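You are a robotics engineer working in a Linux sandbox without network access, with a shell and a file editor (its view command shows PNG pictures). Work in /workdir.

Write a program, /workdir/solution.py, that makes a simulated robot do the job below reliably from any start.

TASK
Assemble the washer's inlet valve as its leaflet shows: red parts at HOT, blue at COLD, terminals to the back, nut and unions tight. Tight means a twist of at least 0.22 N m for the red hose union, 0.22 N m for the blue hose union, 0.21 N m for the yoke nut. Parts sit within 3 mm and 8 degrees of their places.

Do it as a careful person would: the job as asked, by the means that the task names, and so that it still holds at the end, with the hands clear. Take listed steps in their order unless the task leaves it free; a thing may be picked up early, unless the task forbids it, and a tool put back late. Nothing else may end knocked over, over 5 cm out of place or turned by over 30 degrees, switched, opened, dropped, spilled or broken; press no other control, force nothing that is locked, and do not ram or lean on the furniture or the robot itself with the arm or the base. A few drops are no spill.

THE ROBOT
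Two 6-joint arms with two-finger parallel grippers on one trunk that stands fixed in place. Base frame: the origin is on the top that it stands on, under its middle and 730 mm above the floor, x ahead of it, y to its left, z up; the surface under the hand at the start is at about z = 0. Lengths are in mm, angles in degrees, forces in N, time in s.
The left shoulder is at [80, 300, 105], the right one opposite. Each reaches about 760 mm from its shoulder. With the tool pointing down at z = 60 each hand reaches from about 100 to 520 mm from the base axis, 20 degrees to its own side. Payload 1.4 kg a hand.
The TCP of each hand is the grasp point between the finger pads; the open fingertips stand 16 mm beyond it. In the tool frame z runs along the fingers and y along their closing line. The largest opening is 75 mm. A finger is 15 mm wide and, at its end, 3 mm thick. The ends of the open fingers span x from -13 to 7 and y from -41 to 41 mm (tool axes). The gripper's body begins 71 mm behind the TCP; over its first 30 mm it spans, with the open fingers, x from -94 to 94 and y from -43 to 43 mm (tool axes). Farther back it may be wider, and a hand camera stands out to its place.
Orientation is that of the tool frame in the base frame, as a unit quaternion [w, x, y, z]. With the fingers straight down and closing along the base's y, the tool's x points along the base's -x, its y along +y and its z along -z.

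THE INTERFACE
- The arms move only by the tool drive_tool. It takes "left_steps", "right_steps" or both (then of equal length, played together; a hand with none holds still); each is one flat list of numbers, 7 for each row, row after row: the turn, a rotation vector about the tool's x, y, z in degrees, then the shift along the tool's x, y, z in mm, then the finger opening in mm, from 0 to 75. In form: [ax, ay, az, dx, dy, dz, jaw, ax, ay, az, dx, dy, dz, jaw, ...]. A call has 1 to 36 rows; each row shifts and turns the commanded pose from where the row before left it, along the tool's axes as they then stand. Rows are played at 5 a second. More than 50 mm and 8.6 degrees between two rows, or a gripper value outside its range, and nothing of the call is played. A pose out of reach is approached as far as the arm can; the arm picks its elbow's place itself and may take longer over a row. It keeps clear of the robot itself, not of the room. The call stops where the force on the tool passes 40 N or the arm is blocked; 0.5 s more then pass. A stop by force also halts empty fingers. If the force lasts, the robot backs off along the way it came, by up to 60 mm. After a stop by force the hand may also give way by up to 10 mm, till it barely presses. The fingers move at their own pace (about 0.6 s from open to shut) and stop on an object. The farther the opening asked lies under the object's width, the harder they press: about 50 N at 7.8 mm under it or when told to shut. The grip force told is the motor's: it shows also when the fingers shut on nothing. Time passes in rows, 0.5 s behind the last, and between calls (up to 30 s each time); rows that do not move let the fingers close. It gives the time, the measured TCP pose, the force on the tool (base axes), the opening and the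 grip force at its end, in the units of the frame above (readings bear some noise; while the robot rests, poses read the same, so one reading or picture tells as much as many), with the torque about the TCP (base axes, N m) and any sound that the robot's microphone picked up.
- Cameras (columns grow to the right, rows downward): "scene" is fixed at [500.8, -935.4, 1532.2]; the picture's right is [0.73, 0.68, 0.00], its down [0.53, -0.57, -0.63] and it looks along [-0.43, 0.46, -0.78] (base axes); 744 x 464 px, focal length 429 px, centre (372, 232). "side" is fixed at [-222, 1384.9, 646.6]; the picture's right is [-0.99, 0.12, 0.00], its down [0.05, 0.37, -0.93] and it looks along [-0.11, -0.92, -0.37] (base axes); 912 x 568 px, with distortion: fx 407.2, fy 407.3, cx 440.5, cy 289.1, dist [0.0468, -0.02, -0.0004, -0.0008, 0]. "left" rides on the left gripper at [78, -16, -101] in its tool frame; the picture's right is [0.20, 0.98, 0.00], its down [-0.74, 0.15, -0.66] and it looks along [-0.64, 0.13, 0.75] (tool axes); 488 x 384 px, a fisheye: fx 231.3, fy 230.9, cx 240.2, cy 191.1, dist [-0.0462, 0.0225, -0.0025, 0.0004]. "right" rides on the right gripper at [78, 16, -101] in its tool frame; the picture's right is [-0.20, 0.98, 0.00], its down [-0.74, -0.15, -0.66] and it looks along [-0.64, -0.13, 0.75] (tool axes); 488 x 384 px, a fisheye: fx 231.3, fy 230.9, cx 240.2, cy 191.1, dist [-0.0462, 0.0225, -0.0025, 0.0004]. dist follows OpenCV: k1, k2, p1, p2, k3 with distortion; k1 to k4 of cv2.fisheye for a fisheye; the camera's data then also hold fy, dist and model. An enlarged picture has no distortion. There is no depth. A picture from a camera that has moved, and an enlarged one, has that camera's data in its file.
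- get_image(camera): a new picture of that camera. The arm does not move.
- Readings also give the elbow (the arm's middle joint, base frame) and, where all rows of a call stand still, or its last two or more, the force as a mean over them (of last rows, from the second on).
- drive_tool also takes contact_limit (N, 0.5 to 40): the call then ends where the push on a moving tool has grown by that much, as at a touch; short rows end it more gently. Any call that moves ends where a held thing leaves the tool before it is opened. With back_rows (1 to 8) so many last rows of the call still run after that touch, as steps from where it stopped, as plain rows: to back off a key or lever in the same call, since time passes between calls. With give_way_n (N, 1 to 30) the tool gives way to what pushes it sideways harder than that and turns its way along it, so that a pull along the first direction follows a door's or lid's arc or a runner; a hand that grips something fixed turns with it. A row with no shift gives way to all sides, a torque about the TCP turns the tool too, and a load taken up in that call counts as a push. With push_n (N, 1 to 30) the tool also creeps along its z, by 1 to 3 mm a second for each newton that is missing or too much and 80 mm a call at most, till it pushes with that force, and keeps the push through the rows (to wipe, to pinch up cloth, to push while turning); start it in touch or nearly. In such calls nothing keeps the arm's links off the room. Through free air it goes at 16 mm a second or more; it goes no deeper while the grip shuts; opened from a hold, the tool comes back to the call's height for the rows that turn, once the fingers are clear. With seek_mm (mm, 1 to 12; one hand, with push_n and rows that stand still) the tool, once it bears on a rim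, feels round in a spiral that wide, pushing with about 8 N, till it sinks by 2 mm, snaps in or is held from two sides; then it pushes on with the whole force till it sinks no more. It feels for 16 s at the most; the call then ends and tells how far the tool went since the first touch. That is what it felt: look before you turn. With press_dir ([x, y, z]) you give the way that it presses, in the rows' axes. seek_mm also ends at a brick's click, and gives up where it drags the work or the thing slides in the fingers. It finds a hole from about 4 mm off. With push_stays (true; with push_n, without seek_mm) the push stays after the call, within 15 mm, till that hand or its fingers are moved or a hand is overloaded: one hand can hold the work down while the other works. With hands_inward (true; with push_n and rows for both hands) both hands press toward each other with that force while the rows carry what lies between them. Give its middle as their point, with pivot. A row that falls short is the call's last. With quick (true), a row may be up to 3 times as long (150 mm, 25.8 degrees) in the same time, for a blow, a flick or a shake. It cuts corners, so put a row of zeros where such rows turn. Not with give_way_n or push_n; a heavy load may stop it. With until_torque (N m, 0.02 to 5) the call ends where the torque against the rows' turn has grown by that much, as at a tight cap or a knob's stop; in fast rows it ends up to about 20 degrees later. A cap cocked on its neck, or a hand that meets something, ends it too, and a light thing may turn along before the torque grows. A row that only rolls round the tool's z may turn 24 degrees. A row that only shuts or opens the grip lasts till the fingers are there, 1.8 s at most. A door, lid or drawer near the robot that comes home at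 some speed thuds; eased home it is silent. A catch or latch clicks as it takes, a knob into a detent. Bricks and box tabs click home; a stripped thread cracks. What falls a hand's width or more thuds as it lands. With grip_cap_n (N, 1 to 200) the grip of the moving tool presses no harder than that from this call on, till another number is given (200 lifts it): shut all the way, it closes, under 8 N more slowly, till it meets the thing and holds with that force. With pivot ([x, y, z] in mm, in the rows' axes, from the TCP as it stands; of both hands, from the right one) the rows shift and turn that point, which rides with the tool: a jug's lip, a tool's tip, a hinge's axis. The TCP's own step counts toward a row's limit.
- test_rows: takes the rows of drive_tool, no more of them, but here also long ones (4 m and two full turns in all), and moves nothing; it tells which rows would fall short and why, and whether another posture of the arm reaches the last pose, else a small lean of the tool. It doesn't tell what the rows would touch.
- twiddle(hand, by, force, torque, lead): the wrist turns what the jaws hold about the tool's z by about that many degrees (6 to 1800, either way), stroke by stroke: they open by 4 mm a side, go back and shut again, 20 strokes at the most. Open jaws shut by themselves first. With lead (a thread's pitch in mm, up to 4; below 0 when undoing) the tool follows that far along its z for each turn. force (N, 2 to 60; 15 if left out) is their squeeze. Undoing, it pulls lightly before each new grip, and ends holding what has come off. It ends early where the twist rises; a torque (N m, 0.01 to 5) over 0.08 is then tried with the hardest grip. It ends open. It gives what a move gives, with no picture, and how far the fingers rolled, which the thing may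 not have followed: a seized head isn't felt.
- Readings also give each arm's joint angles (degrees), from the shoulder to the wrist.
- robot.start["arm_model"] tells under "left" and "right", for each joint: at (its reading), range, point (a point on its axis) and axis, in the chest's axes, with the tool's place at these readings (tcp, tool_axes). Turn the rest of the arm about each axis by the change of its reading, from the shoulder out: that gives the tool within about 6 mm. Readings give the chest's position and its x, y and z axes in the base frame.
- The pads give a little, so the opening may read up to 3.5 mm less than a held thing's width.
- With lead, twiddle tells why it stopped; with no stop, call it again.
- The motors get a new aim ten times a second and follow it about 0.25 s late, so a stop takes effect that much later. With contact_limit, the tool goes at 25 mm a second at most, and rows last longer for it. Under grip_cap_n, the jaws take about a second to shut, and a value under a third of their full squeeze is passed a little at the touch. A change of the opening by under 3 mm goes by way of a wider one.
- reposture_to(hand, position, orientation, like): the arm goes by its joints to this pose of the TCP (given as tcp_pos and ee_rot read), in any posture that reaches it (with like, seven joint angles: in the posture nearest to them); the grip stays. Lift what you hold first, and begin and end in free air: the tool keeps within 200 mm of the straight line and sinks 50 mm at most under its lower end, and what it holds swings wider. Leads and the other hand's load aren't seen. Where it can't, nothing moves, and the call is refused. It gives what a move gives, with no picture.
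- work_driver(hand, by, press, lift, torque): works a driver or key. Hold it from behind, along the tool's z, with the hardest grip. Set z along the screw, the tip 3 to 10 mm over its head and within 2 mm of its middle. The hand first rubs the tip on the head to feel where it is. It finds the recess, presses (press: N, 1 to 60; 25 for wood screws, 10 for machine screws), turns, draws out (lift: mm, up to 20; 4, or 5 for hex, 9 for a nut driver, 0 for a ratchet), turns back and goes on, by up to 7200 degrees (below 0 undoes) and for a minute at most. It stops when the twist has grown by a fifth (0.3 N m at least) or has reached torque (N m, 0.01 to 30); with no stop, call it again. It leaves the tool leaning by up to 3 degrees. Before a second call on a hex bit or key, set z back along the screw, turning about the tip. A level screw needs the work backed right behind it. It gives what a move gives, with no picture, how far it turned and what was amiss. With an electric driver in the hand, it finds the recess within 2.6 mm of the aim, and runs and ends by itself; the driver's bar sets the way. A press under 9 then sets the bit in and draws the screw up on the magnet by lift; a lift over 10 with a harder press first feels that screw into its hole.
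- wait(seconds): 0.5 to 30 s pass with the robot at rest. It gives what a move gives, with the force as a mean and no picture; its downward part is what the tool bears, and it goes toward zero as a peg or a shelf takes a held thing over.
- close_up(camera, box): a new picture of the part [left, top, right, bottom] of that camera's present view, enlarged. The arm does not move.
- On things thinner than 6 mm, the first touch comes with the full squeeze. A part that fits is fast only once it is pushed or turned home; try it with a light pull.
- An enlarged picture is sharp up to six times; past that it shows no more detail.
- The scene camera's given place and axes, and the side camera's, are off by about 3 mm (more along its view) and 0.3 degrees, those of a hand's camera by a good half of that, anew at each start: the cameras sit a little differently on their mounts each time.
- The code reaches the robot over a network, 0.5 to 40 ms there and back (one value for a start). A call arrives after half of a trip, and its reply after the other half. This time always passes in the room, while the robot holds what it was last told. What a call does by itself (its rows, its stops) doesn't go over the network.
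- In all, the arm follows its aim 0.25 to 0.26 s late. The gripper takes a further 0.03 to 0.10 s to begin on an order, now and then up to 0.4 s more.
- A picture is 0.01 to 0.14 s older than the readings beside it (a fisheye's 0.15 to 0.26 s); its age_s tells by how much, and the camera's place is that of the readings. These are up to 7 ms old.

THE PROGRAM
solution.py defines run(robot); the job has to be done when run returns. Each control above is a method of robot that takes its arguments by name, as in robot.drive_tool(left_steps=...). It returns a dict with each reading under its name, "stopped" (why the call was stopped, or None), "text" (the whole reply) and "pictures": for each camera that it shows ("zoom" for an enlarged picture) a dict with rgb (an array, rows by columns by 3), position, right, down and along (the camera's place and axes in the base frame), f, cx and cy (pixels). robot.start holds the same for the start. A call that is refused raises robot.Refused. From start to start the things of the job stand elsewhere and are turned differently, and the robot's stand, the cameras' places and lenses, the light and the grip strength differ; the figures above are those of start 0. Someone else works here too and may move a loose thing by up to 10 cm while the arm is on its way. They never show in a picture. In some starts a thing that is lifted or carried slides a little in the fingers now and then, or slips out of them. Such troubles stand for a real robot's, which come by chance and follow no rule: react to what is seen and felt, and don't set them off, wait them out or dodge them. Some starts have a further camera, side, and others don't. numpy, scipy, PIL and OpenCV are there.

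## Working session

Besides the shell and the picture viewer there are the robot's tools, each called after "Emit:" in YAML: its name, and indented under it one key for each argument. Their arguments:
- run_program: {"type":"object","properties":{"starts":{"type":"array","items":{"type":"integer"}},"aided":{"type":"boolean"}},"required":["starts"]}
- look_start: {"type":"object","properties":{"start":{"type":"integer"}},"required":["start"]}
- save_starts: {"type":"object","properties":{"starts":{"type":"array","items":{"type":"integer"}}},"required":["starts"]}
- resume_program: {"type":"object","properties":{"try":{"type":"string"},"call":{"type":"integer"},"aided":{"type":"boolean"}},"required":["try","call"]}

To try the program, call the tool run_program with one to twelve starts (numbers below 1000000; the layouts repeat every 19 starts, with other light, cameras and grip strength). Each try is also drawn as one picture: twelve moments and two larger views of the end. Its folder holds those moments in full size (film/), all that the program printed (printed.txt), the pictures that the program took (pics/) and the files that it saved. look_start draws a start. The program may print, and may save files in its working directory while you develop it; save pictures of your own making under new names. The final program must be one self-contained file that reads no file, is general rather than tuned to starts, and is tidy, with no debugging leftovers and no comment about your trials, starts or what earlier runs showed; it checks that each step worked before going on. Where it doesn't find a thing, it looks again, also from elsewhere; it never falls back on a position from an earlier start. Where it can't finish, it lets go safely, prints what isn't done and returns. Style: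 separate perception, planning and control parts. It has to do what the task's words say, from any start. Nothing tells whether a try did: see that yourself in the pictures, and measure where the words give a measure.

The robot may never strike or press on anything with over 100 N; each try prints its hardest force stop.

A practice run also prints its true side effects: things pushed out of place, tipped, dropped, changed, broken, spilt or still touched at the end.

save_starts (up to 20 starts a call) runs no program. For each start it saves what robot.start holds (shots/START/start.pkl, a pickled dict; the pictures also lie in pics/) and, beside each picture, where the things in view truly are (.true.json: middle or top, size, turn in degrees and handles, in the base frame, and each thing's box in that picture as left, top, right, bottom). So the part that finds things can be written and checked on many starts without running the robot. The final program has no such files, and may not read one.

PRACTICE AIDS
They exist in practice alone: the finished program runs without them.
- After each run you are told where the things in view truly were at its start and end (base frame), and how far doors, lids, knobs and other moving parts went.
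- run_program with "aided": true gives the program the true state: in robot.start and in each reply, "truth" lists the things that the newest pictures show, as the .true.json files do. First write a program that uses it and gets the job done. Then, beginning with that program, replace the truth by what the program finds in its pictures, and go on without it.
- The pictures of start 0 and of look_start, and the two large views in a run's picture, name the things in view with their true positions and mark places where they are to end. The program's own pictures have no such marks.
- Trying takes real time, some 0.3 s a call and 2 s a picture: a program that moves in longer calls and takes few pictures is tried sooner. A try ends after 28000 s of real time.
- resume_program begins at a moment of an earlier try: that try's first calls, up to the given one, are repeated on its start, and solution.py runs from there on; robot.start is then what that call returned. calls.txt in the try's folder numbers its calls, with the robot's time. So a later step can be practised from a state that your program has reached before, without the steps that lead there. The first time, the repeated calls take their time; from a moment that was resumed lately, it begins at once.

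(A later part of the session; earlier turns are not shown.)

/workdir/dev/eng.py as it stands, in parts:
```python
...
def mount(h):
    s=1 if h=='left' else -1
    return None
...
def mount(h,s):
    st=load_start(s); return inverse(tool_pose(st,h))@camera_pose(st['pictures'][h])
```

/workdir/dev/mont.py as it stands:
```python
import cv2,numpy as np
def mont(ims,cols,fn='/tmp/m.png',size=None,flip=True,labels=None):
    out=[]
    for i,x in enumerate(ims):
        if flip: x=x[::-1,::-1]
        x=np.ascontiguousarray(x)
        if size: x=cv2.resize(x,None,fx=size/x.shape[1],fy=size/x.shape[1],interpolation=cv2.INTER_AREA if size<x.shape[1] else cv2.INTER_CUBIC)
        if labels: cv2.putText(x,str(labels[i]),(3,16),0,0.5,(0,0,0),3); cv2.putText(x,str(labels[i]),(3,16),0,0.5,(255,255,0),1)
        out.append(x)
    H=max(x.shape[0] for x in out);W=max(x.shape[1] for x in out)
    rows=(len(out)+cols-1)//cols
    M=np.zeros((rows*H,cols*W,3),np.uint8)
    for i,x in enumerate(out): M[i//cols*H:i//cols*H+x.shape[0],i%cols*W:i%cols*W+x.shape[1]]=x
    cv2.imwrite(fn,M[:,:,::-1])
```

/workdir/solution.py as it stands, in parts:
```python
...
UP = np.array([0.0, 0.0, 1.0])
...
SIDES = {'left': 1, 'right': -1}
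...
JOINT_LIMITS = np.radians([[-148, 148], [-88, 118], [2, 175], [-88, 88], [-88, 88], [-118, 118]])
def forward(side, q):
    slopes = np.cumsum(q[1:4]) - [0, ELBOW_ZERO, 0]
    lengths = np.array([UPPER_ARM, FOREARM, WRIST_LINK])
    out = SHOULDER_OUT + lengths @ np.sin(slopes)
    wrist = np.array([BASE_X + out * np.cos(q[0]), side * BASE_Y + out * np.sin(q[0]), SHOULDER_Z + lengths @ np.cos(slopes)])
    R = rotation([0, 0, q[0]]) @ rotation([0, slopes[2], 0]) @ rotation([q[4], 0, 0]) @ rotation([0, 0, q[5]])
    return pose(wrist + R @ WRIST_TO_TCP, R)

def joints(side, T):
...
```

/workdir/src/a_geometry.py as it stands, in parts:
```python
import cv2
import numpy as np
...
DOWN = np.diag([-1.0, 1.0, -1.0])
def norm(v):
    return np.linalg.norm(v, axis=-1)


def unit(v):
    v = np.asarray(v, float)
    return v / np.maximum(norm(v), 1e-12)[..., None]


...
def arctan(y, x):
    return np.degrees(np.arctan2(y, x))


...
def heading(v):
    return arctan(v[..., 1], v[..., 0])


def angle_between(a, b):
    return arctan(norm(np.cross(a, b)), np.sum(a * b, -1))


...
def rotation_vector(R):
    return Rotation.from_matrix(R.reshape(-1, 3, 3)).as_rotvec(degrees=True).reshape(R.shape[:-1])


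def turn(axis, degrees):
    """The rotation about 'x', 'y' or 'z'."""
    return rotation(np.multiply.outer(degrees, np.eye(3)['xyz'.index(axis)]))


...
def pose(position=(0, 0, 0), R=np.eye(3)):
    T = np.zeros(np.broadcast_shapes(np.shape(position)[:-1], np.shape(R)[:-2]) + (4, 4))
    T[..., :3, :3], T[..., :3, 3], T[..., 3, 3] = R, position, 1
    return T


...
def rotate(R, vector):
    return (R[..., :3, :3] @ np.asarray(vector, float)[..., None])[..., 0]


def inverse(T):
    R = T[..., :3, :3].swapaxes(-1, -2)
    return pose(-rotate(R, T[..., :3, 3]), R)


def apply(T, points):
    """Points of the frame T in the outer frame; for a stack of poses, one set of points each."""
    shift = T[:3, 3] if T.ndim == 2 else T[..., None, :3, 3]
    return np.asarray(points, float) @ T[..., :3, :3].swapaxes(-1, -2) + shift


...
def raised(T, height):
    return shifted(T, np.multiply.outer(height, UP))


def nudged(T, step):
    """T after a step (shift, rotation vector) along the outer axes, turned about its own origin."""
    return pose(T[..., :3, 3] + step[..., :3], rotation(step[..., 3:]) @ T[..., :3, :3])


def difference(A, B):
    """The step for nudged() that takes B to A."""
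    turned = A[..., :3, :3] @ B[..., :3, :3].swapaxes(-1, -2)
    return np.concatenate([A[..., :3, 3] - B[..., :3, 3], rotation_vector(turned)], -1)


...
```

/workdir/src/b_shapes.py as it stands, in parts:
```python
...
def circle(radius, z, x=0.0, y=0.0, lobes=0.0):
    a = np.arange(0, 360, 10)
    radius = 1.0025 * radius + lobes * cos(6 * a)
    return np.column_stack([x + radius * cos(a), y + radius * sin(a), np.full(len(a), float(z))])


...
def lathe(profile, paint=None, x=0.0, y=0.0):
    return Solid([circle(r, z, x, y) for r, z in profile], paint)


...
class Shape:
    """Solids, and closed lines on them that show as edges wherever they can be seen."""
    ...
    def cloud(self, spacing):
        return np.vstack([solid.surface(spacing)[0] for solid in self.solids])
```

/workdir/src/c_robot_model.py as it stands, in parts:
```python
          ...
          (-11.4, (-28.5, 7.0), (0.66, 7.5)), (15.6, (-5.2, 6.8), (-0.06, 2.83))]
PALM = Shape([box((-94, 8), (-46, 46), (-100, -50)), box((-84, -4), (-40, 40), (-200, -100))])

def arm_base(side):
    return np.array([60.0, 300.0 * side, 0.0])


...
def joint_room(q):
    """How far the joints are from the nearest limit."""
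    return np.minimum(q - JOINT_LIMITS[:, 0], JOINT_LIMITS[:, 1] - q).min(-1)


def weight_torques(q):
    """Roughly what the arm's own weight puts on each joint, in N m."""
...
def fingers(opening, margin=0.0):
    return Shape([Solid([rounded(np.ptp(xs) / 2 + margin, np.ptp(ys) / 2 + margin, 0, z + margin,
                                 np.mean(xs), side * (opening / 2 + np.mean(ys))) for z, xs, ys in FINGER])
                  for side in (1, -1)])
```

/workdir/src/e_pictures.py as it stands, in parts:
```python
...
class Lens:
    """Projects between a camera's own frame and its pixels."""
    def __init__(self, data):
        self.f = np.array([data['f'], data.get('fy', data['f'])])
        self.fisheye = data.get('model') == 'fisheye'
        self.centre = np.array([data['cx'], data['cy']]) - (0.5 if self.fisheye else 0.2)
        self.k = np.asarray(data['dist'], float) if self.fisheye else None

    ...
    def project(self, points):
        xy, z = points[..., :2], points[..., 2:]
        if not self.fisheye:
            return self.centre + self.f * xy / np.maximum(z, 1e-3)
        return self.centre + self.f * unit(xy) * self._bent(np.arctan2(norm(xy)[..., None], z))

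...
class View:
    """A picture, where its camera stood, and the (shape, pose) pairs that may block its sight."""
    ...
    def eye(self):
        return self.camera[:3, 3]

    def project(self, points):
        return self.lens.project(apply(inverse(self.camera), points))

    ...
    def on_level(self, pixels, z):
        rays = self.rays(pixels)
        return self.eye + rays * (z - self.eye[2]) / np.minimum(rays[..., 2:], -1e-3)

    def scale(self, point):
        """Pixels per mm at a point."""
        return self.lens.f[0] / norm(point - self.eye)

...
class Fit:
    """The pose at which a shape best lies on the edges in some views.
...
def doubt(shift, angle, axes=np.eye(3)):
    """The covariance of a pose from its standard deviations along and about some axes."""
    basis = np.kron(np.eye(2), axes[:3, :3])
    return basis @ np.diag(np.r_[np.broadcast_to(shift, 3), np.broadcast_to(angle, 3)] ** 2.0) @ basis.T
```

```bash
cd /workdir && cat > src/d_catalogue.py <<'EOF'
# =============================================================================
# Models: the valve and its parts
# =============================================================================

# The valve's frame lies in the middle of its top face: x to the back, y towards HOT.
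VALVE_TOP, BOARD_TOP = 47.0, 12.0
SOCKET_X, SOCKET_Y, INLET_X, INLET_Y = 30.0, 40.0, -30.0, 45.0
VALVE = Shape(
    [box((-56, 56), (-77.9, 77.9), (-25.4, 0.1), corner=9.9), box((-74.2, 74.2), (-114.4, 114.4), (-27.45, -26.85)),
     lathe([(6.85, 0), (6.85, 37.6), (2.9, 37.6), (2.9, 60.7)], x=SOCKET_X)]
    + [lathe([(12.37, 0.87), (12.37, 10.4), (13.19, 11.4), (13.19, 21.55), (12.07, 22.66)], x=INLET_X, y=y)
       for y in (INLET_Y, -INLET_Y)],
    [line for side in (1, -1) for line in (circle(13.73, 0, SOCKET_X, side * SOCKET_Y),
                                           circle(18, 0.87, INLET_X, side * INLET_Y),
                                           circle(9.65, 22.66, INLET_X, side * INLET_Y))])
BOARD = Shape([box((-215, 137), (-430, 430), (-VALVE_TOP, BOARD_TOP - VALVE_TOP))])
LEAFLET = Shape([box((137, 300), (-200, 200), (-VALVE_TOP, 200))])


EOF
cat > src/g_calibration.py <<'EOF'
# =============================================================================
# Perception: where the arms truly are, learnt from their sightings of the valve
# =============================================================================

class Calibration:
    """Each arm's errors are joint offsets, joint flex under its weight, and an offset of the tool."""

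    USUAL = np.r_[np.zeros(6), 0, 0, 0, 0.6, 0.6, 0, np.zeros(6)]
    SPREAD = np.r_[1, 1, 1.5, 2.5, 2.5, 2, 0.01, 0.1, 0.15, 0.5, 0.5, 0.01, 0.7, 0.7, 0.7, 0.3, 0.3, 0.3]

    def __init__(self):
        self.errors = {side: self.USUAL for side in SIDES.values()}
        self.valve, self.sightings = None, []

    def tool(self, side, q, errors=None):
        """The tool's true pose at these joint readings."""
        errors = self.errors[side] if errors is None else errors
        return forward(side, q + errors[:6] + errors[6:12] * weight_torques(q)) @ nudged(np.eye(4), errors[12:])

    def readings(self, side, tool):
        """The joint readings at which the tool truly has this pose."""
        errors = self.errors[side]
        q = joints(side, tool @ inverse(nudged(np.eye(4), errors[12:]))) - errors[:6]
        return q - errors[6:12] * weight_torques(q - errors[6:12] * weight_torques(q))

    def learn(self, side, q, fit):
        """Takes in a fit of the valve that was made with the present errors at these joint readings."""
        covariance = 2 * np.linalg.inv(fit.information) + doubt(0.35, 0.12)
        weight = np.linalg.cholesky(np.linalg.inv(covariance)).T
        self.sightings.append((side, q, inverse(self.tool(side, q)) @ fit.pose, weight))
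        sides, qs, seen, weights = map(np.array, zip(*self.sightings))
        valve = fit.pose if self.valve is None else self.valve

        def unpacked(x):
            return pose(x[:3], turn('z', x[3])), dict(zip(SIDES.values(), x[4:].reshape(2, -1)))

        def residuals(x):
            valve, errors = unpacked(x)
            out = [[(x[2] - VALVE_TOP) / VALVE_TOP_DOUBT, x[3] / 20]]
            for side in errors:
                mine = sides == side
                out.append((errors[side] - self.USUAL) / self.SPREAD)
                if mine.any():
                    off = difference(self.tool(side, qs[mine], errors[side]) @ seen[mine], valve)
                    off = (weights[mine] @ off[..., None])[..., 0]
                    out.append((off / (1 + (norm(off)[:, None] / 5) ** 2) ** 0.25).ravel())
            return np.concatenate(out)

        guess = np.concatenate([valve[:3, 3], [heading(valve[:3, 0])], *self.errors.values()])
        self.valve, self.errors = unpacked(least_squares(residuals, guess, method='lm', ftol=1e-4).x)


VALVE_TOP_DOUBT = 2.0


EOF
cat > src/h_planning.py <<'EOF'
# =============================================================================
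# Planning: free space
# =============================================================================

class Relief:
    """The height of the highest thing over each square mm of the table, widened step by step."""

    ORIGIN, SIZE = np.array([-150, -750]), np.array([1000, 1500])
    MARGINS = (0, 1, 2, 3, 5, 8, 12, 18)

    def __init__(self, things):
        heights = np.zeros(self.SIZE, np.uint8)
        slices = [apply(T, np.vstack(pair)) for shape, T in things for solid in shape.solids
                  for pair in zip(solid.rings, solid.rings[1:])]
        for points in sorted(slices, key=lambda points: points[:, 2].max()):
            outline = cv2.convexHull(np.int32(np.round((points[:, :2] - self.ORIGIN)[:, ::-1] * 16)))
            cv2.fillConvexPoly(heights, outline, int(np.clip(np.round(points[:, 2].max()), 0, 255)), shift=4)
        self.levels = {}
        for margin in range(self.MARGINS[-1] + 1):
            if margin in self.MARGINS:
                self.levels[margin] = heights
            heights = cv2.dilate(heights, cv2.getStructuringElement((cv2.MORPH_RECT, cv2.MORPH_CROSS)[margin % 2], (3, 3)))

    def cells(self, points):
        cells = np.clip(np.round(points[..., :2] - self.ORIGIN), 0, self.SIZE - 1).astype(int)
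        return cells[..., 0], cells[..., 1]

    def clearance(self, poses, cloud, headroom=np.inf):
        """The widest margin that a cloud keeps at each pose, or -1; downwards, headroom is enough."""
        points = apply(poses, cloud)
        (x, y), z = self.cells(points), points[..., 2]
        result, owner = np.full(len(poses), -1.0), np.indices(z.shape)[0]
        for margin in self.MARGINS[::-1]:
            tight = z < self.levels[margin][x, y] + min(margin, headroom)
            x, y, z, owner = x[tight], y[tight], z[tight], owner[tight]
            result[(result < 0) & (np.bincount(owner, minlength=len(poses)) == 0)] = margin
        return result


@lru_cache(maxsize=None)
def hand_clouds(side, opening):
    """Points on the fingers, and on the rest of the hand with its camera."""
    tips = fingers(opening)
    near, far = tips.cloud(2.5), tips.cloud(6)
    camera = Shape([box((56, 100), (-22 - 16 * side, 22 - 16 * side), (-125, -79)), box((0, 70), (-20, 20), (-150, -105))])
    return (np.vstack([tips.vertices, near[near[:, 2] > 2], far]),
            np.vstack([PALM.vertices, PALM.cloud(12), camera.vertices, camera.cloud(10)]))


def hand_clearance(relief, side, tools, opening, headroom=np.inf):
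    tips, body = hand_clouds(side, round(opening))
    return np.minimum(relief.clearance(tools, tips, headroom), 1.5 * relief.clearance(tools, body) - 4)


def between(a, b, count):
    return a + np.linspace(0, 1, count + 1)[1:, None] * (b - a)


def plan_route(arm, goal, relief, load=None):
    """Joint readings to pass through on the way to a goal, kept low but clear of everything; or None."""
    best, least = None, np.inf
    ends = np.array([arm.q, goal])
    tools = arm.tool_at(ends)
    for height in (0, 80, 105, 130, 160, 190, 230, 280):
        lifts = np.maximum(height - tools[:, 2, 3], 0)
        above = np.clip(arm.readings_for(raised(tools, lifts)), JOINT_LIMITS[:, 0] + 2, JOINT_LIMITS[:, 1] - 2)
        stops = [ends[0], *above[lifts > 3], ends[1]]
        path = arm.tool_at(np.vstack([between(a, b, int(np.abs(b - a).max() / 1.5) + 3) for a, b in zip(stops, stops[1:])]))
        room = hand_clearance(relief, arm.side, path, arm.jaw)
        if load is not None:
            room = np.minimum(room, relief.clearance(path, load))
        steps = norm(np.diff(path[:, :3, 3], axis=0))
        cost = steps @ (1 + np.maximum(18 - room[1:], 0) ** 2 / 10)
        if room.min() >= 1 and cost < least:
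            best, least = stops[1:], cost
    return best


def hand_axes(yaw, lean, cant=0.0):
    """The tool pointing down, leant towards a heading and canted about that heading."""
    return turn('z', yaw) @ turn('y', -np.asarray(lean)) @ turn('x', cant) @ DOWN


def grid(*ranges):
    return [values.ravel() for values in np.meshgrid(*ranges)]


def lookouts(arm, point, distances, rolls, leans, cants=(0,)):
    """Tool poses whose camera has a point in the free part of its picture."""
    distance, roll, lean, cant = grid(distances, rolls, leans, cants)
    R = hand_axes(heading(point - arm_base(arm.side)) + roll, lean, cant)
    sight = arm.mount[:3, 3] + np.outer(distance, unit([-0.45, 0.1 * arm.side, 0.9]))
    return pose(point - rotate(R, sight), R)


def usable(arm, tools, relief, margin=12):
    """Which tool poses are within reach and clear of everything."""
    good = joint_room(arm.readings_for(tools)) > 3
    if good.any():
        good[good] = hand_clearance(relief, arm.side, tools[good], arm.jaw) >= margin
    return good


EOF
cat > src/j_arm.py <<'EOF'
# =============================================================================
# Control: one arm with its gripper and camera
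# =============================================================================

class Trouble(Exception):
    """A step did not come off."""


class Arm:
    def __init__(self, robot, name, calibration):
        self.robot, self.name, self.side, self.calibration = robot, name, SIDES[name], calibration
        self.reading, self.jaw = robot.start, WIDE_OPEN
        picture = robot.start['pictures'][name]
        self.lens = Lens(picture)
        self.mount = camera_mount(picture, self.read_pose, self.opening)

    def read(self, what):
        return np.asarray(self.reading[f'{self.name}_{what}'], float)

    @property
    def read_pose(self):
        return pose(self.read('tcp_pos'), Rotation.from_quat(np.roll(self.read('ee_rot'), -1)).as_matrix())

    @property
    def q(self):
        return joints(self.side, self.read_pose)

    @property
    def tool(self):
        return self.tool_at(self.q)

    @property
    def opening(self):
        return float(self.read('gripper_width'))

    def tool_at(self, q):
        return self.calibration.tool(self.side, q)

    def readings_for(self, tool):
        return self.calibration.readings(self.side, tool)

    def hand(self):
        return [(fingers(self.opening, margin=0.5), self.tool), (PALM, self.tool)]

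    def picture(self):
        return View(self.robot.get_image(camera=self.name)['pictures'][self.name], self.tool @ self.mount, self.hand())

    def close_up(self, point, width):
        """An enlarged view that spans about this many mm around a point."""
        camera = self.tool @ self.mount
        local = apply(inverse(camera), point)
        half = np.clip(self.lens.f[0] * np.arctan(width / 2 / norm(local)), 41, 150)
        middle = np.clip(self.lens.project(local), half, np.array(self.lens.size) - half)
        reply = self.robot.close_up(camera=self.name, box=[int(v) for v in (*(middle - half), *(middle + half))])
        return View(reply['pictures']['zoom'], camera, self.hand())

    def play(self, path, **options):
        """Plays one row for each set of joint readings in the path. Tells what stopped it, if anything."""
        poses = forward(self.side, np.vstack([self.q, path]))
        steps = inverse(poses[:-1]) @ poses[1:]
        rows = np.c_[rotation_vector(steps[:, :3, :3]), steps[:, :3, 3], np.full(len(steps), self.jaw)].round(4)
        for first in range(0, len(rows), 36):
            steps = {f'{self.name}_steps': rows[first:first + 36].ravel().tolist()}
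            self.reading = self.robot.drive_tool(**steps, **options)
            if self.reading['stopped']:
                return self.reading['stopped']
        return None

    def rows_along(self, way, stride):
        """Joint readings along way(shares), no farther apart than the stride and a row's turn allow."""
        poses = forward(self.side, way(np.linspace(0, 1, 17)))
        steps = difference(poses[1:], poses[:-1])
        count = int(16 * max(norm(steps[:, :3]).max() / stride, norm(steps[:, 3:]).max() / 8)) + 1
        return way(np.linspace(0, 1, count + 1)[1:])

    def travel(self, stops, stride=45):
        path, here = [], self.q
        for stop in stops:
            path += [*self.rows_along(lambda shares: here + np.outer(shares, stop - here), stride), stop]
            here = stop
        return self.play(path)

    def line(self, goal, stride=20, rest=1, **options):
        """Moves the tool straight to a pose."""
        start = self.tool
        step = difference(goal, start)
        path = self.rows_along(lambda shares: self.readings_for(nudged(start, np.outer(shares, step))), stride)
        if joint_room(path).min() < min(joint_room(self.q), 0) - 0.5:
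            raise Trouble('a move is out of reach')
        return self.play([*path] + [path[-1]] * rest, **options)

    def set_jaw(self, opening, rows=1, **options):
        self.jaw = opening
        return self.play([self.q] * rows, **options)


EOF
cat > src/f_finding.py <<'EOF'
# =============================================================================
# Perception: finding things
# =============================================================================

def camera_mount(picture, read_tool, opening):
    """The camera's pose in the tool frame, set right by where it sees the fingers."""
    axes = Rotation.from_matrix(np.column_stack([picture[key] for key in ('right', 'down', 'along')])).as_matrix()
    told = inverse(read_tool) @ pose(picture['position'], axes)
    fit = Fit(fingers(opening), np.eye(4), [View(picture, told, [])], doubt(3, 0.1), (2.5, 1.5, 1, 0.7))
    return inverse(fit.pose) @ told if fit.score > 0.3 else told


def blobs(mask, least):
    count, _, stats, middles = cv2.connectedComponentsWithStats(np.uint8(mask))
    return middles[1:][stats[1:, cv2.CC_STAT_AREA] >= least]


def best_fit(shape, guess, views, covariance, reaches, tries, enough):
    """The best of several fits that start at different places within the doubt."""
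    best, scatter = None, np.random.default_rng(0).multivariate_normal(np.zeros(6), covariance, tries)
    for number, step in enumerate(scatter):
        fit = Fit(shape, guess, views, covariance * 4, reaches, nudged(guess, step * (number > 0)))
        best = fit if best is None or fit.score > best.score else best
        if best.score > enough:
            break
    return best


def find_valve(view):
    """Fits the valve wherever a red and a blue patch lie as far apart as the rings of its inlets."""
    r, g, b = np.moveaxis(cv2.GaussianBlur(view.rgb, (0, 0), 0.8) + 1.0, 2, 0)
    reds = view.on_level(blobs((r > 2.0 * g) & (r > 45), 15), VALVE_TOP)
    blues = view.on_level(blobs((b > 1.7 * r) & (b > 45), 15), VALVE_TOP)
    best = None
    for red in reds:
        for blue in blues[np.abs(norm(blues - red) - 2 * INLET_Y) < 25]:
            guess = pose((red + blue) / 2, turn('z', heading(red - blue) - 90)) @ pose([-INLET_X, 0, 0])
            fit = best_fit(VALVE, guess, [view], doubt((8, 8, 6), 3), (10, 6, 3, 1.5, 1), 20, 0.6)
            best = fit if best is None or fit.score > best.score else best
    return best if best is not None and best.score > 0.5 else None


EOF
sed -i 's/^import cv2$/from functools import lru_cache\n\nimport cv2/' src/a_geometry.py
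sed -i "s/        self.k = np.asarray(data\['dist'\], float) if self.fisheye else None/&\n        self.size = np.shape(data['rgb'])[1::-1]/" src/e_pictures.py
cat > dev/lib.py <<'EOF'
import sys,pickle,os,time,glob,json
for f in sorted(glob.glob('/workdir/src/*.py')): exec(compile(open(f).read(),f,'exec'))
from mont import *
np.set_printoptions(precision=2,suppress=True,linewidth=170)
def load_start(s): return pickle.load(open(f'/workdir/shots/{s%19}/start.pkl','rb'))
class FakeRobot:
    def __init__(s,n): s.start=load_start(n)
def overlay(view,items,scale=1,col=(0,255,0)):
    im=cv2.resize(view.rgb,None,fx=scale,fy=scale,interpolation=cv2.INTER_CUBIC)
    for shape,T in items:
        for u in view.outline(shape,T,3/scale/view.scale(T[:3,3]))[1]:
            x,y=np.round((u+.5)*scale-.5).astype(int); im[y,x]=col
    return im
def truth(s):
    out={}
    for f in glob.glob(f'/workdir/shots/{s%19}/pics/*.true.json'):
        for t in json.load(open(f))['things']: out[(t['name'],tuple(t['centre']))]=t
    return list(out.values())
EOF
cat > build.sh <<'EOF'
#!/bin/bash
cd /workdir; cat src/*.py "$@" > solution.py; python3 -c "compile(open('solution.py').read(),'s','exec')"; wc -l solution.py
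EOF
chmod +x build.sh; cd dev; export OMP_NUM_THREADS=1 OPENBLAS_NUM_THREADS=1; cat > u1.py <<'EOF'
from lib import *
ims=[]
for s in range(0,19,2):
    r=FakeRobot(s);cal=Calibration()
    for h in SIDES:
        t0=time.time();a=Arm(r,h,cal);v=View(r.start['pictures'][h],a.tool@a.mount,a.hand())
        f=find_valve(v)
        print(s,h,a.mount[:3,3],f and (round(f.score,2),f.pose[:3,3]),round(time.time()-t0,2))
        if s<6: ims.append(overlay(View(r.start['pictures'][h],v.camera,[]),a.hand()+([(VALVE,f.pose)] if f else [])))
mont(ims,3)
EOF
python3 u1.py
```

```text
0 left [  80.05  -17.5  -100.8 ] None 0.11
0 right [ 77.35  15.43 -96.38] None 0.02
2 left [  79.43  -15.24 -100.12] None 0.36
2 right [  78.49   16.21 -100.25] None 0.02
4 left [  77.12  -15.41 -102.03] None 0.02
4 right [  79.39   16.59 -100.65] (np.float64(0.72), array([434.79, -80.44,  53.76])) 0.06
6 left [  78.78  -16.95 -100.59] None 0.02
6 right [ 79.82  17.44 -99.9 ] (np.float64(0.64), array([430.44, -80.44,  49.12])) 0.05
8 left [  78.23  -14.35 -101.16] None 0.02
8 right [ 78.6   16.55 -98.5 ] None 0.02
10 left [  79.9   -14.73 -100.65] None 0.02
10 right [ 78.94  16.8  -98.02] None 0.02
12 left [ 75.96 -15.63 -99.88] None 0.33
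12 right [ 76.85  16.94 -99.02] None 0.02
14 left [  79.56  -15.15 -101.39] (np.float64(0.7), array([418.02,  72.36,  44.46])) 0.05
14 right [ 77.22  14.11 -99.11] None 0.02
16 left [  79.84  -17.35 -103.  ] None 0.37
16 right [ 77.48  15.58 -99.06] None 0.02
18 left [ 77.77 -15.48 -98.51] None 0.79
18 right [ 75.91  14.5  -97.06] (np.float64(0.62), array([420.02, -78.1 ,  51.89])) 0.06
```

View /tmp/m.png

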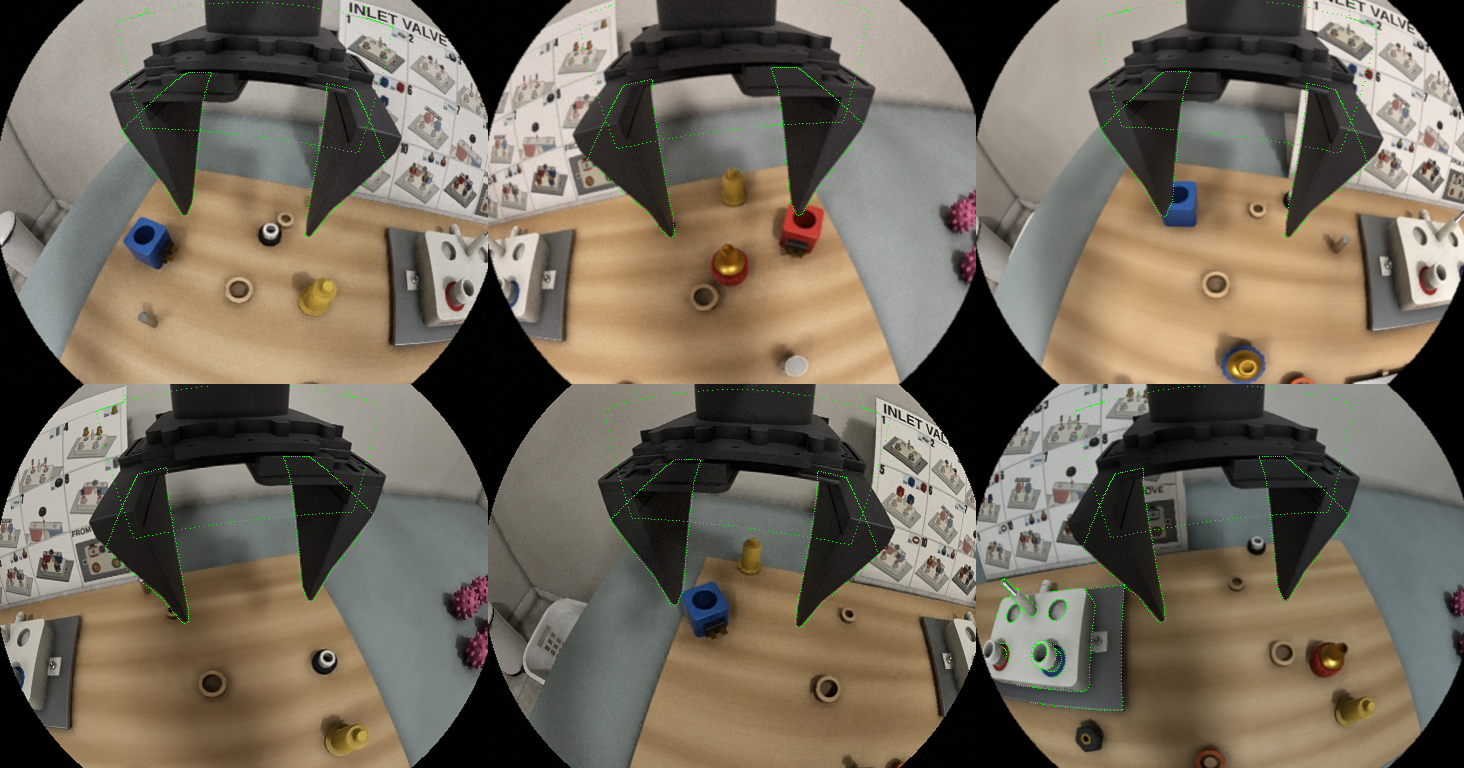

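```bash
cd /workdir && python3 - <<'EOF'
import re
p='src/c_robot_model.py';s=open(p).read()
s=s.replace("PALM = Shape([box((-94, 8), (-46, 46), (-100, -50)), box((-84, -4), (-40, 40), (-200, -100))])","PALM = Shape([box((-76, -14), (-58, 58), (-72, -48)), box((-94, -2), (-46, 46), (-200, -68))])")
open(p,'w').write(s)
EOF
cat > dev/tail_log.py <<'EOF'


# ---- development only ----
import pickle, time, traceback
np.set_printoptions(precision=2, suppress=True, linewidth=170)
LOG, TAG, NCALL = [], {}, [0]
class Spy:
    def __init__(s, robot):
        s.robot, s.start, s.Refused = robot, robot.start, robot.Refused
    def __getattr__(s, name):
        def call(**kw):
            NCALL[0] += 1
            s.last = r = getattr(s.robot, name)(**kw)
            if 't' in r: s.t = r['t']
            if r.get('stopped'): print('   [%d] stopped:' % NCALL[0], r['stopped'])
            lines = [l for l in r.get('text', '').split('\n') if not l.startswith(('left_', 'right_', 't:', 'chest'))]
            if lines and name not in ('get_image', 'close_up'): print('   [%d]' % NCALL[0], name, ' | '.join(lines)[:400])
            return r
        return call
def _logged(method):
    def wrapped(self, *a, **k):
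        v = method(self, *a, **k)
        data = dict(list(self.robot.last['pictures'].values())[0])
        data['rgb'] = cv2.imencode('.png', np.ascontiguousarray(data['rgb']), [cv2.IMWRITE_PNG_COMPRESSION, 1])[1]
        LOG.append(dict(TAG, data=data, side=self.side, q=self.q, opening=self.opening, mount=self.mount, tool=self.tool, call=NCALL[0],
                        valve=self.calibration.valve, truth=self.robot.last.get('truth'), args=a))
        v.index = len(LOG) - 1
        return v
    return wrapped
Arm.picture, Arm.close_up = _logged(Arm.picture), _logged(Arm.close_up)
def dump(**more):
    pickle.dump(dict(log=LOG, **more), open('log.pkl', 'wb'))
EOF
cat > dev/x1.py <<'EOF'
BLANKET = Shape([box((-100, 800), (-700, 700), (0, 58))])
def go(arm, tool, relief):
    stops = plan_route(arm, arm.readings_for(tool), relief)
    if stops is None: raise Trouble('no route')
    arm.travel(stops)
def varied(arm, tools, count):
    q = arm.readings_for(tools); chosen = [np.argmin(norm(q - arm.q))]
    while len(chosen) < count:
        chosen.append(np.argmax(norm(q[:, None] - q[chosen]).min(1)))
    out, here = [], arm.q
    while chosen:
        i = min(chosen, key=lambda i: norm(q[i] - here)); chosen.remove(i); out.append(tools[i]); here = q[i]
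    return out
def park(arm, relief):
    go(arm, arm.tool_at(np.array([arm.side * 25, -20, 105, 70, 0, 0.])), relief)
def sight_valve(arm, cal, wide=False):
    v = arm.close_up(cal.valve[:3, 3], 230)
    f = best_fit(VALVE, cal.valve, [v], doubt(5, 1.5), (8, 4, 2, 1, .6), 12, 0.6)
    d = difference(f.pose, cal.valve)
    if f.score > 0.5: cal.learn(arm.side, arm.q, f)
    print(arm.name, 'valve', round(f.score, 2), d, 'q', arm.q)
def opening(robot):
    cal = Calibration(); arms = [Arm(robot, h, cal) for h in SIDES]
    relief = Relief([(BLANKET, np.eye(4))])
    TAG.update(tag='valve')
    for arm in arms:
        go(arm, lookouts(arm, np.array([400, 20, VALVE_TOP]), [330], [0], [18])[0], relief)
        f = find_valve(arm.picture()); print(arm.name, arm.tool[:3, 3], f.score, f.pose[:3, 3])
        cal.learn(arm.side, arm.q, f)
        relief = Relief([(BLANKET, np.eye(4))] + [(s, cal.valve) for s in (VALVE, LEAFLET)])
        tools = lookouts(arm, cal.valve[:3, 3], [210, 250, 290], [-70, -35, 0, 35, 70], [0, 12, 25], [-20, 0, 20])
        tools = tools[usable(arm, tools, relief, 18) & (tools[:, 2, 3] > 150)]
        for T in varied(arm, tools, 7):
            go(arm, T, relief); sight_valve(arm, cal)
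        print(cal.valve[:3, 3], heading(cal.valve[:3, 0]), cal.errors[arm.side])
        park(arm, relief)
    return cal, arms, relief
def experiment(robot):
    t0 = time.time()
    cal, arms, relief = opening(robot); print('real', time.time() - t0, robot.t)
    seen = {}
    for arm in arms:
        TAG.update(tag='survey')
        for x, y in [(510, 110), (510, 330), (350, 330), (190, 330), (190, 110), (350, 110)]:
            P = np.array([cal.valve[0, 3] - 419 + x, cal.valve[1, 3] + y * arm.side, 20])
            tools = lookouts(arm, P, [260, 300], [-100, -75, -50, -25, 0, 25, 50, 75, 100], [-20, -10, 0, 10, 20], [-20, 0, 20])
            tools = tools[usable(arm, tools, relief, 18) & (tools[:, 2, 3] > 150)]
            eyes = (tools @ arm.mount)[:, :3, 3]
            slant = angle_between(eyes - P, UP)
            i = np.argmin(slant + 0.1 * norm(arm.readings_for(tools) - arm.q))
            go(arm, tools[i], relief); print('survey', P, len(tools), slant[i], arm.q, arm.tool[:3, 3])
            arm.close_up(P, 280); arm.picture()
            for t in robot.last['truth']: seen[t['name'], tuple(t['centre'])] = t
        print('real', time.time() - t0, robot.t)
        for t in seen.values():
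            P = np.array(t['centre'])
            if (P[1] - cal.valve[1, 3]) * arm.side < 0 or t['tilt'] or t['name'] not in 'diaphragm, plunger guide, red coil, blue coil, strainer, hose washer, coil yoke, red hose union, blue hose union, yoke nut': continue
            tools = lookouts(arm, P, [170], [-80, -40, 0, 40, 80], [0, 15, 28], [-25, 0, 25])
            tools = tools[usable(arm, tools, relief, 5)]
            TAG.update(tag='part', thing=t); print(t['name'], len(tools))
            for T in varied(arm, tools, 5) if len(tools) > 5 else []:
                go(arm, T, relief); arm.close_up(P, 150 if 'yoke' in t['name'] and 'coil' in t['name'] else 62)
        TAG.update(tag='valve')
        tools = lookouts(arm, cal.valve[:3, 3], [190, 230], [-80, -40, 0, 40, 80], [0, 15, 28], [-25, 0, 25])
        tools = tools[usable(arm, tools, relief, 18) & (tools[:, 2, 3] > 135)]
        for T in varied(arm, tools, 6):
            go(arm, T, relief); sight_valve(arm, cal)
        park(arm, relief)
    print('real', time.time() - t0, robot.t, cal.valve[:3, 3], cal.errors)
    dump(errors=cal.errors, valve=cal.valve, sightings=cal.sightings, truth=list(seen.values()))
def run(robot):
    try: experiment(Spy(robot))
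    except Exception:
        print(traceback.format_exc()); dump()
EOF
./build.sh dev/tail_log.py dev/x1.py
```

```text
893 solution.py
```

Emit:
run_program:
  starts: [12]
  aided: true

```text
start 12: the program ran to its end; ended at 51 s after 43 calls; force stops 0; side effects: none; picture: runs/010_start12/film.png
truly, at the start (base frame, mm): diaphragm middle [330.0, 328.0, 20.0], turned 116.0 degrees; plunger middle [367.0, 183.0, 26.0], turned 169.0 degrees; plunger guide middle [394.0, 364.0, 35.0], turned -109.0 degrees; red coil middle [468.0, -249.0, 29.0], turned -130.0 degrees; strainer middle [484.0, 332.0, 28.0], turned 120.0 degrees; hose washer middle [239.0, 210.0, 22.0], turned -90.0 degrees; diaphragm middle [354.0, -379.0, 20.0], turned 18.0 degrees; plunger middle [368.0, -327.0, 26.0], turned -175.0 degrees; plunger guide middle [229.0, -298.0, 35.0], turned -14.0 degrees; blue coil middle [316.0, 404.0, 29.0], turned 126.0 degrees; strainer middle [231.0, -34.0, 28.0], turned 167.0 degrees; hose washer middle [239.0, -170.0, 22.0], turned -90.0 degrees; coil yoke middle [229.0, 95.0, 22.0], turned -90.0 degrees; red hose union middle [201.0, -235.0, 35.0], turned 10.0 degrees; blue hose union middle [192.0, 356.0, 35.0], turned 28.0 degrees; yoke nut middle [169.0, -32.0, 21.0], turned -35.0 degrees
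truly, at the end (base frame, mm): diaphragm middle [330.0, 328.0, 20.0], turned 116.0 degrees; plunger middle [367.0, 183.0, 26.0], turned 169.0 degrees; plunger guide middle [394.0, 364.0, 35.0], turned -109.0 degrees; red coil middle [468.0, -249.0, 29.0], turned -130.0 degrees; strainer middle [484.0, 332.0, 28.0], turned 120.0 degrees; hose washer middle [239.0, 210.0, 22.0], turned -90.0 degrees; diaphragm middle [354.0, -379.0, 20.0], turned 18.0 degrees; plunger middle [368.0, -327.0, 26.0], turned -175.0 degrees; plunger guide middle [229.0, -298.0, 35.0], turned -14.0 degrees; blue coil middle [316.0, 404.0, 29.0], turned 126.0 degrees; strainer middle [231.0, -34.0, 28.0], turned 167.0 degrees; hose washer middle [239.0, -170.0, 22.0], turned -90.0 degrees; coil yoke middle [229.0, 95.0, 22.0], turned -90.0 degrees; red hose union middle [201.0, -235.0, 35.0], turned 10.0 degrees; blue hose union middle [192.0, 356.0, 35.0], turned 28.0 degrees; yoke nut middle [169.0, -32.0, 21.0], turned -35.0 degrees
20.63]
   [24] drive_tool right joints allow a turn about the tool's z of: [80.0, -160.0]
right valve 0.69 [-1.39  1.32 -1.34 -0.27  0.37  0.17] q [ 46.33  -9.41 107.6   48.05  -2.87  31.46]
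   [26] drive_tool right joints allow a turn about the tool's z of: [150.0, -90.0]
right valve 0.66 [-0.75 -0.41 -0.58 -0.11  0.04  0.16] q [ 51.75 -10.93 110.17  47.61   5.02 -25.83]
   [28] drive_tool right joints allow a turn about the tool's z of: [140.0, -100.0]
right valve 0.65 [ 1.04 -0.47 -1.11  0.16 -0.18 -0.01] q [ 28.75   5.05  91.74  63.7  -26.28 -18.39]
   [30] drive_tool right joints allow a turn about the tool's z of: [210.0, -40.0]
right valve 0.57 [ 0.09  0.81 -0.06  0.31 -0.38  0.15] q [ 30.06  -0.89 100.1   57.   -22.51 -76.44]
   [32] drive_tool right joints allow a turn about the tool's z of: [30.0, -210.0]
right valve 0.69 [ 0.79  0.1   0.68  0.02  0.08 -0.26] q [64.6   1.89 96.11 56.82 22.16 78.2 ]
[364.42  22.42  47.16] 0.18848686454181218 [-0.27  0.77 -0.54  1.16 -0.08 -0.63  0.   -0.04  0.1   0.29 -0.43  0.   -0.77  0.39 -0.84  0.18 -0.2  -0.07]
   [34] drive_tool right joints allow a turn about the tool's z of: [130.0, -130.0]
real 49.8178768157959 45.4
   [35] drive_tool left joints allow a turn about the tool's z of: [190.0, -50.0]
survey [455.42 132.42  20.  ] 43 14.089282379083912 [ -5.36  22.54  78.3   69.54  27.03 -63.82] [430.27 159.01 152.65]
   [38] drive_tool left joints allow a turn about the tool's z of: [190.0, -50.0]
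survey [455.42 352.42  20.  ] 48 14.089282379083913 [ 26.71  15.83  87.91  67.68  27.53 -62.63] [419.28 361.12 150.86]
   [41] drive_tool left joints allow a turn about the tool's z of: [210.0, -40.0]
survey [295.42 352.42  20.  ] 55 8.670041229102724 [ 36.45  -2.76 105.19  80.03  19.89 -76.48] [302.98 363.19 157.7 ]
Traceback (most recent call last):
  File "solution.py", line 891, in run
    try: experiment(Spy(robot))
         ~~~~~~~~~~^^^^^^^^^^^^
  File "solution.py", line 869, in experiment
    i = np.argmin(slant + 0.1 * norm(arm.readings_for(tools) - arm.q))
ValueError: attempt to get argmin of an empty sequence
```

```bash
cd /workdir && grep -v "joints allow" runs/010_start12/printed.txt | head -22
sed -i "s/if not l.startswith(('left_', 'right_', 't:', 'chest'))/if not l.startswith(('left_', 'right_', 't:', 'chest')) and 'joints allow' not in l/" dev/tail_log.py
sed -i "s/lookouts(arm, P, \[260, 300\]/lookouts(arm, P, [220, 260, 300]/; s/tools = tools\[usable(arm, tools, relief, 18) & (tools\[:, 2, 3\] > 150)\]\n            eyes/XX/" dev/x1.py
python3 - <<'EOF'
p='dev/x1.py';s=open(p).read()
s=s.replace("""usable(arm, tools, relief, 18) & (tools[:, 2, 3] > 150)]
            eyes""","""usable(arm, tools, relief, 18)]
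            eyes""").replace("np.argmin(slant + 0.1","np.argmin(slant - 0.15 * eyes[:, 2] + 0.1")
open(p,'w').write(s)
EOF
./build.sh dev/tail_log.py dev/x1.py
```

```text
left [290.36  87.6  209.37] 0.7287059850964549 [372.42  11.3   55.88]
left valve 0.76 [-2.11 -1.34 -0.86  0.01  0.03 -0.25] q [-44.31  12.05  74.34  78.53   0.1   -2.59]
left valve 0.76 [ 1.99  2.36  0.16  0.74 -0.11  0.54] q [-66.14   2.88  96.14  63.89 -27.61 -28.03]
left valve 0.82 [-1.47  0.12 -2.11  0.15  0.14  0.07] q [-41.86 -15.35 112.09  48.91   2.62 -33.66]
left valve 0.73 [-0.68  1.47 -0.72  0.31 -0.09 -0.15] q [-48.02 -17.91 116.3   47.89  -5.59  23.48]
left valve 0.72 [-0.08  0.61 -1.28 -0.16 -0.08 -0.05] q [-21.98  -1.61  99.17  62.3   27.13  18.54]
left valve 0.64 [ 0.36 -0.36 -0.38 -0.34 -0.26 -0.21] q [-23.1   -7.95 107.54  56.4   23.53  77.18]
left valve 0.8 [-0.38 -0.26  0.1   0.18  0.16  0.25] q [-61.95  -3.31 101.95  56.33 -23.54 -82.86]
[360.82  19.82  48.94] -0.5246787585481737 [ 0.    0.64 -0.09  2.55  0.02  2.24  0.   -0.01 -0.09  0.3  -0.41  0.   -0.61 -0.16  0.19 -0.07 -0.1   0.07]
right [294.71 -56.44 209.97] 0.6008913181243636 [367.56  26.92  52.77]
right valve 0.7 [-0.57  1.35 -2.    0.4  -0.06  0.15] q [48.08 20.64 62.6  82.88  0.15  2.06]
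right valve 0.67 [ 2.91 -0.92  1.98  0.58 -0.43 -0.17] q [68.11  9.53 88.71 64.84 26.35 20.63]
right valve 0.69 [-1.39  1.32 -1.34 -0.27  0.37  0.17] q [ 46.33  -9.41 107.6   48.05  -2.87  31.46]
right valve 0.66 [-0.75 -0.41 -0.58 -0.11  0.04  0.16] q [ 51.75 -10.93 110.17  47.61   5.02 -25.83]
right valve 0.65 [ 1.04 -0.47 -1.11  0.16 -0.18 -0.01] q [ 28.75   5.05  91.74  63.7  -26.28 -18.39]
right valve 0.57 [ 0.09  0.81 -0.06  0.31 -0.38  0.15] q [ 30.06  -0.89 100.1   57.   -22.51 -76.44]
right valve 0.69 [ 0.79  0.1   0.68  0.02  0.08 -0.26] q [64.6   1.89 96.11 56.82 22.16 78.2 ]
[364.42  22.42  47.16] 0.18848686454181218 [-0.27  0.77 -0.54  1.16 -0.08 -0.63  0.   -0.04  0.1   0.29 -0.43  0.   -0.77  0.39 -0.84  0.18 -0.2  -0.07]
real 49.8178768157959 45.4
survey [455.42 132.42  20.  ] 43 14.089282379083912 [ -5.36  22.54  78.3   69.54  27.03 -63.82] [430.27 159.01 152.65]
survey [455.42 352.42  20.  ] 48 14.089282379083913 [ 26.71  15.83  87.91  67.68  27.53 -62.63] [419.28 361.12 150.86]
survey [295.42 352.42  20.  ] 55 8.670041229102724 [ 36.45  -2.76 105.19  80.03  19.89 -76.48] [302.98 363.19 157.7 ]
893 solution.py
```

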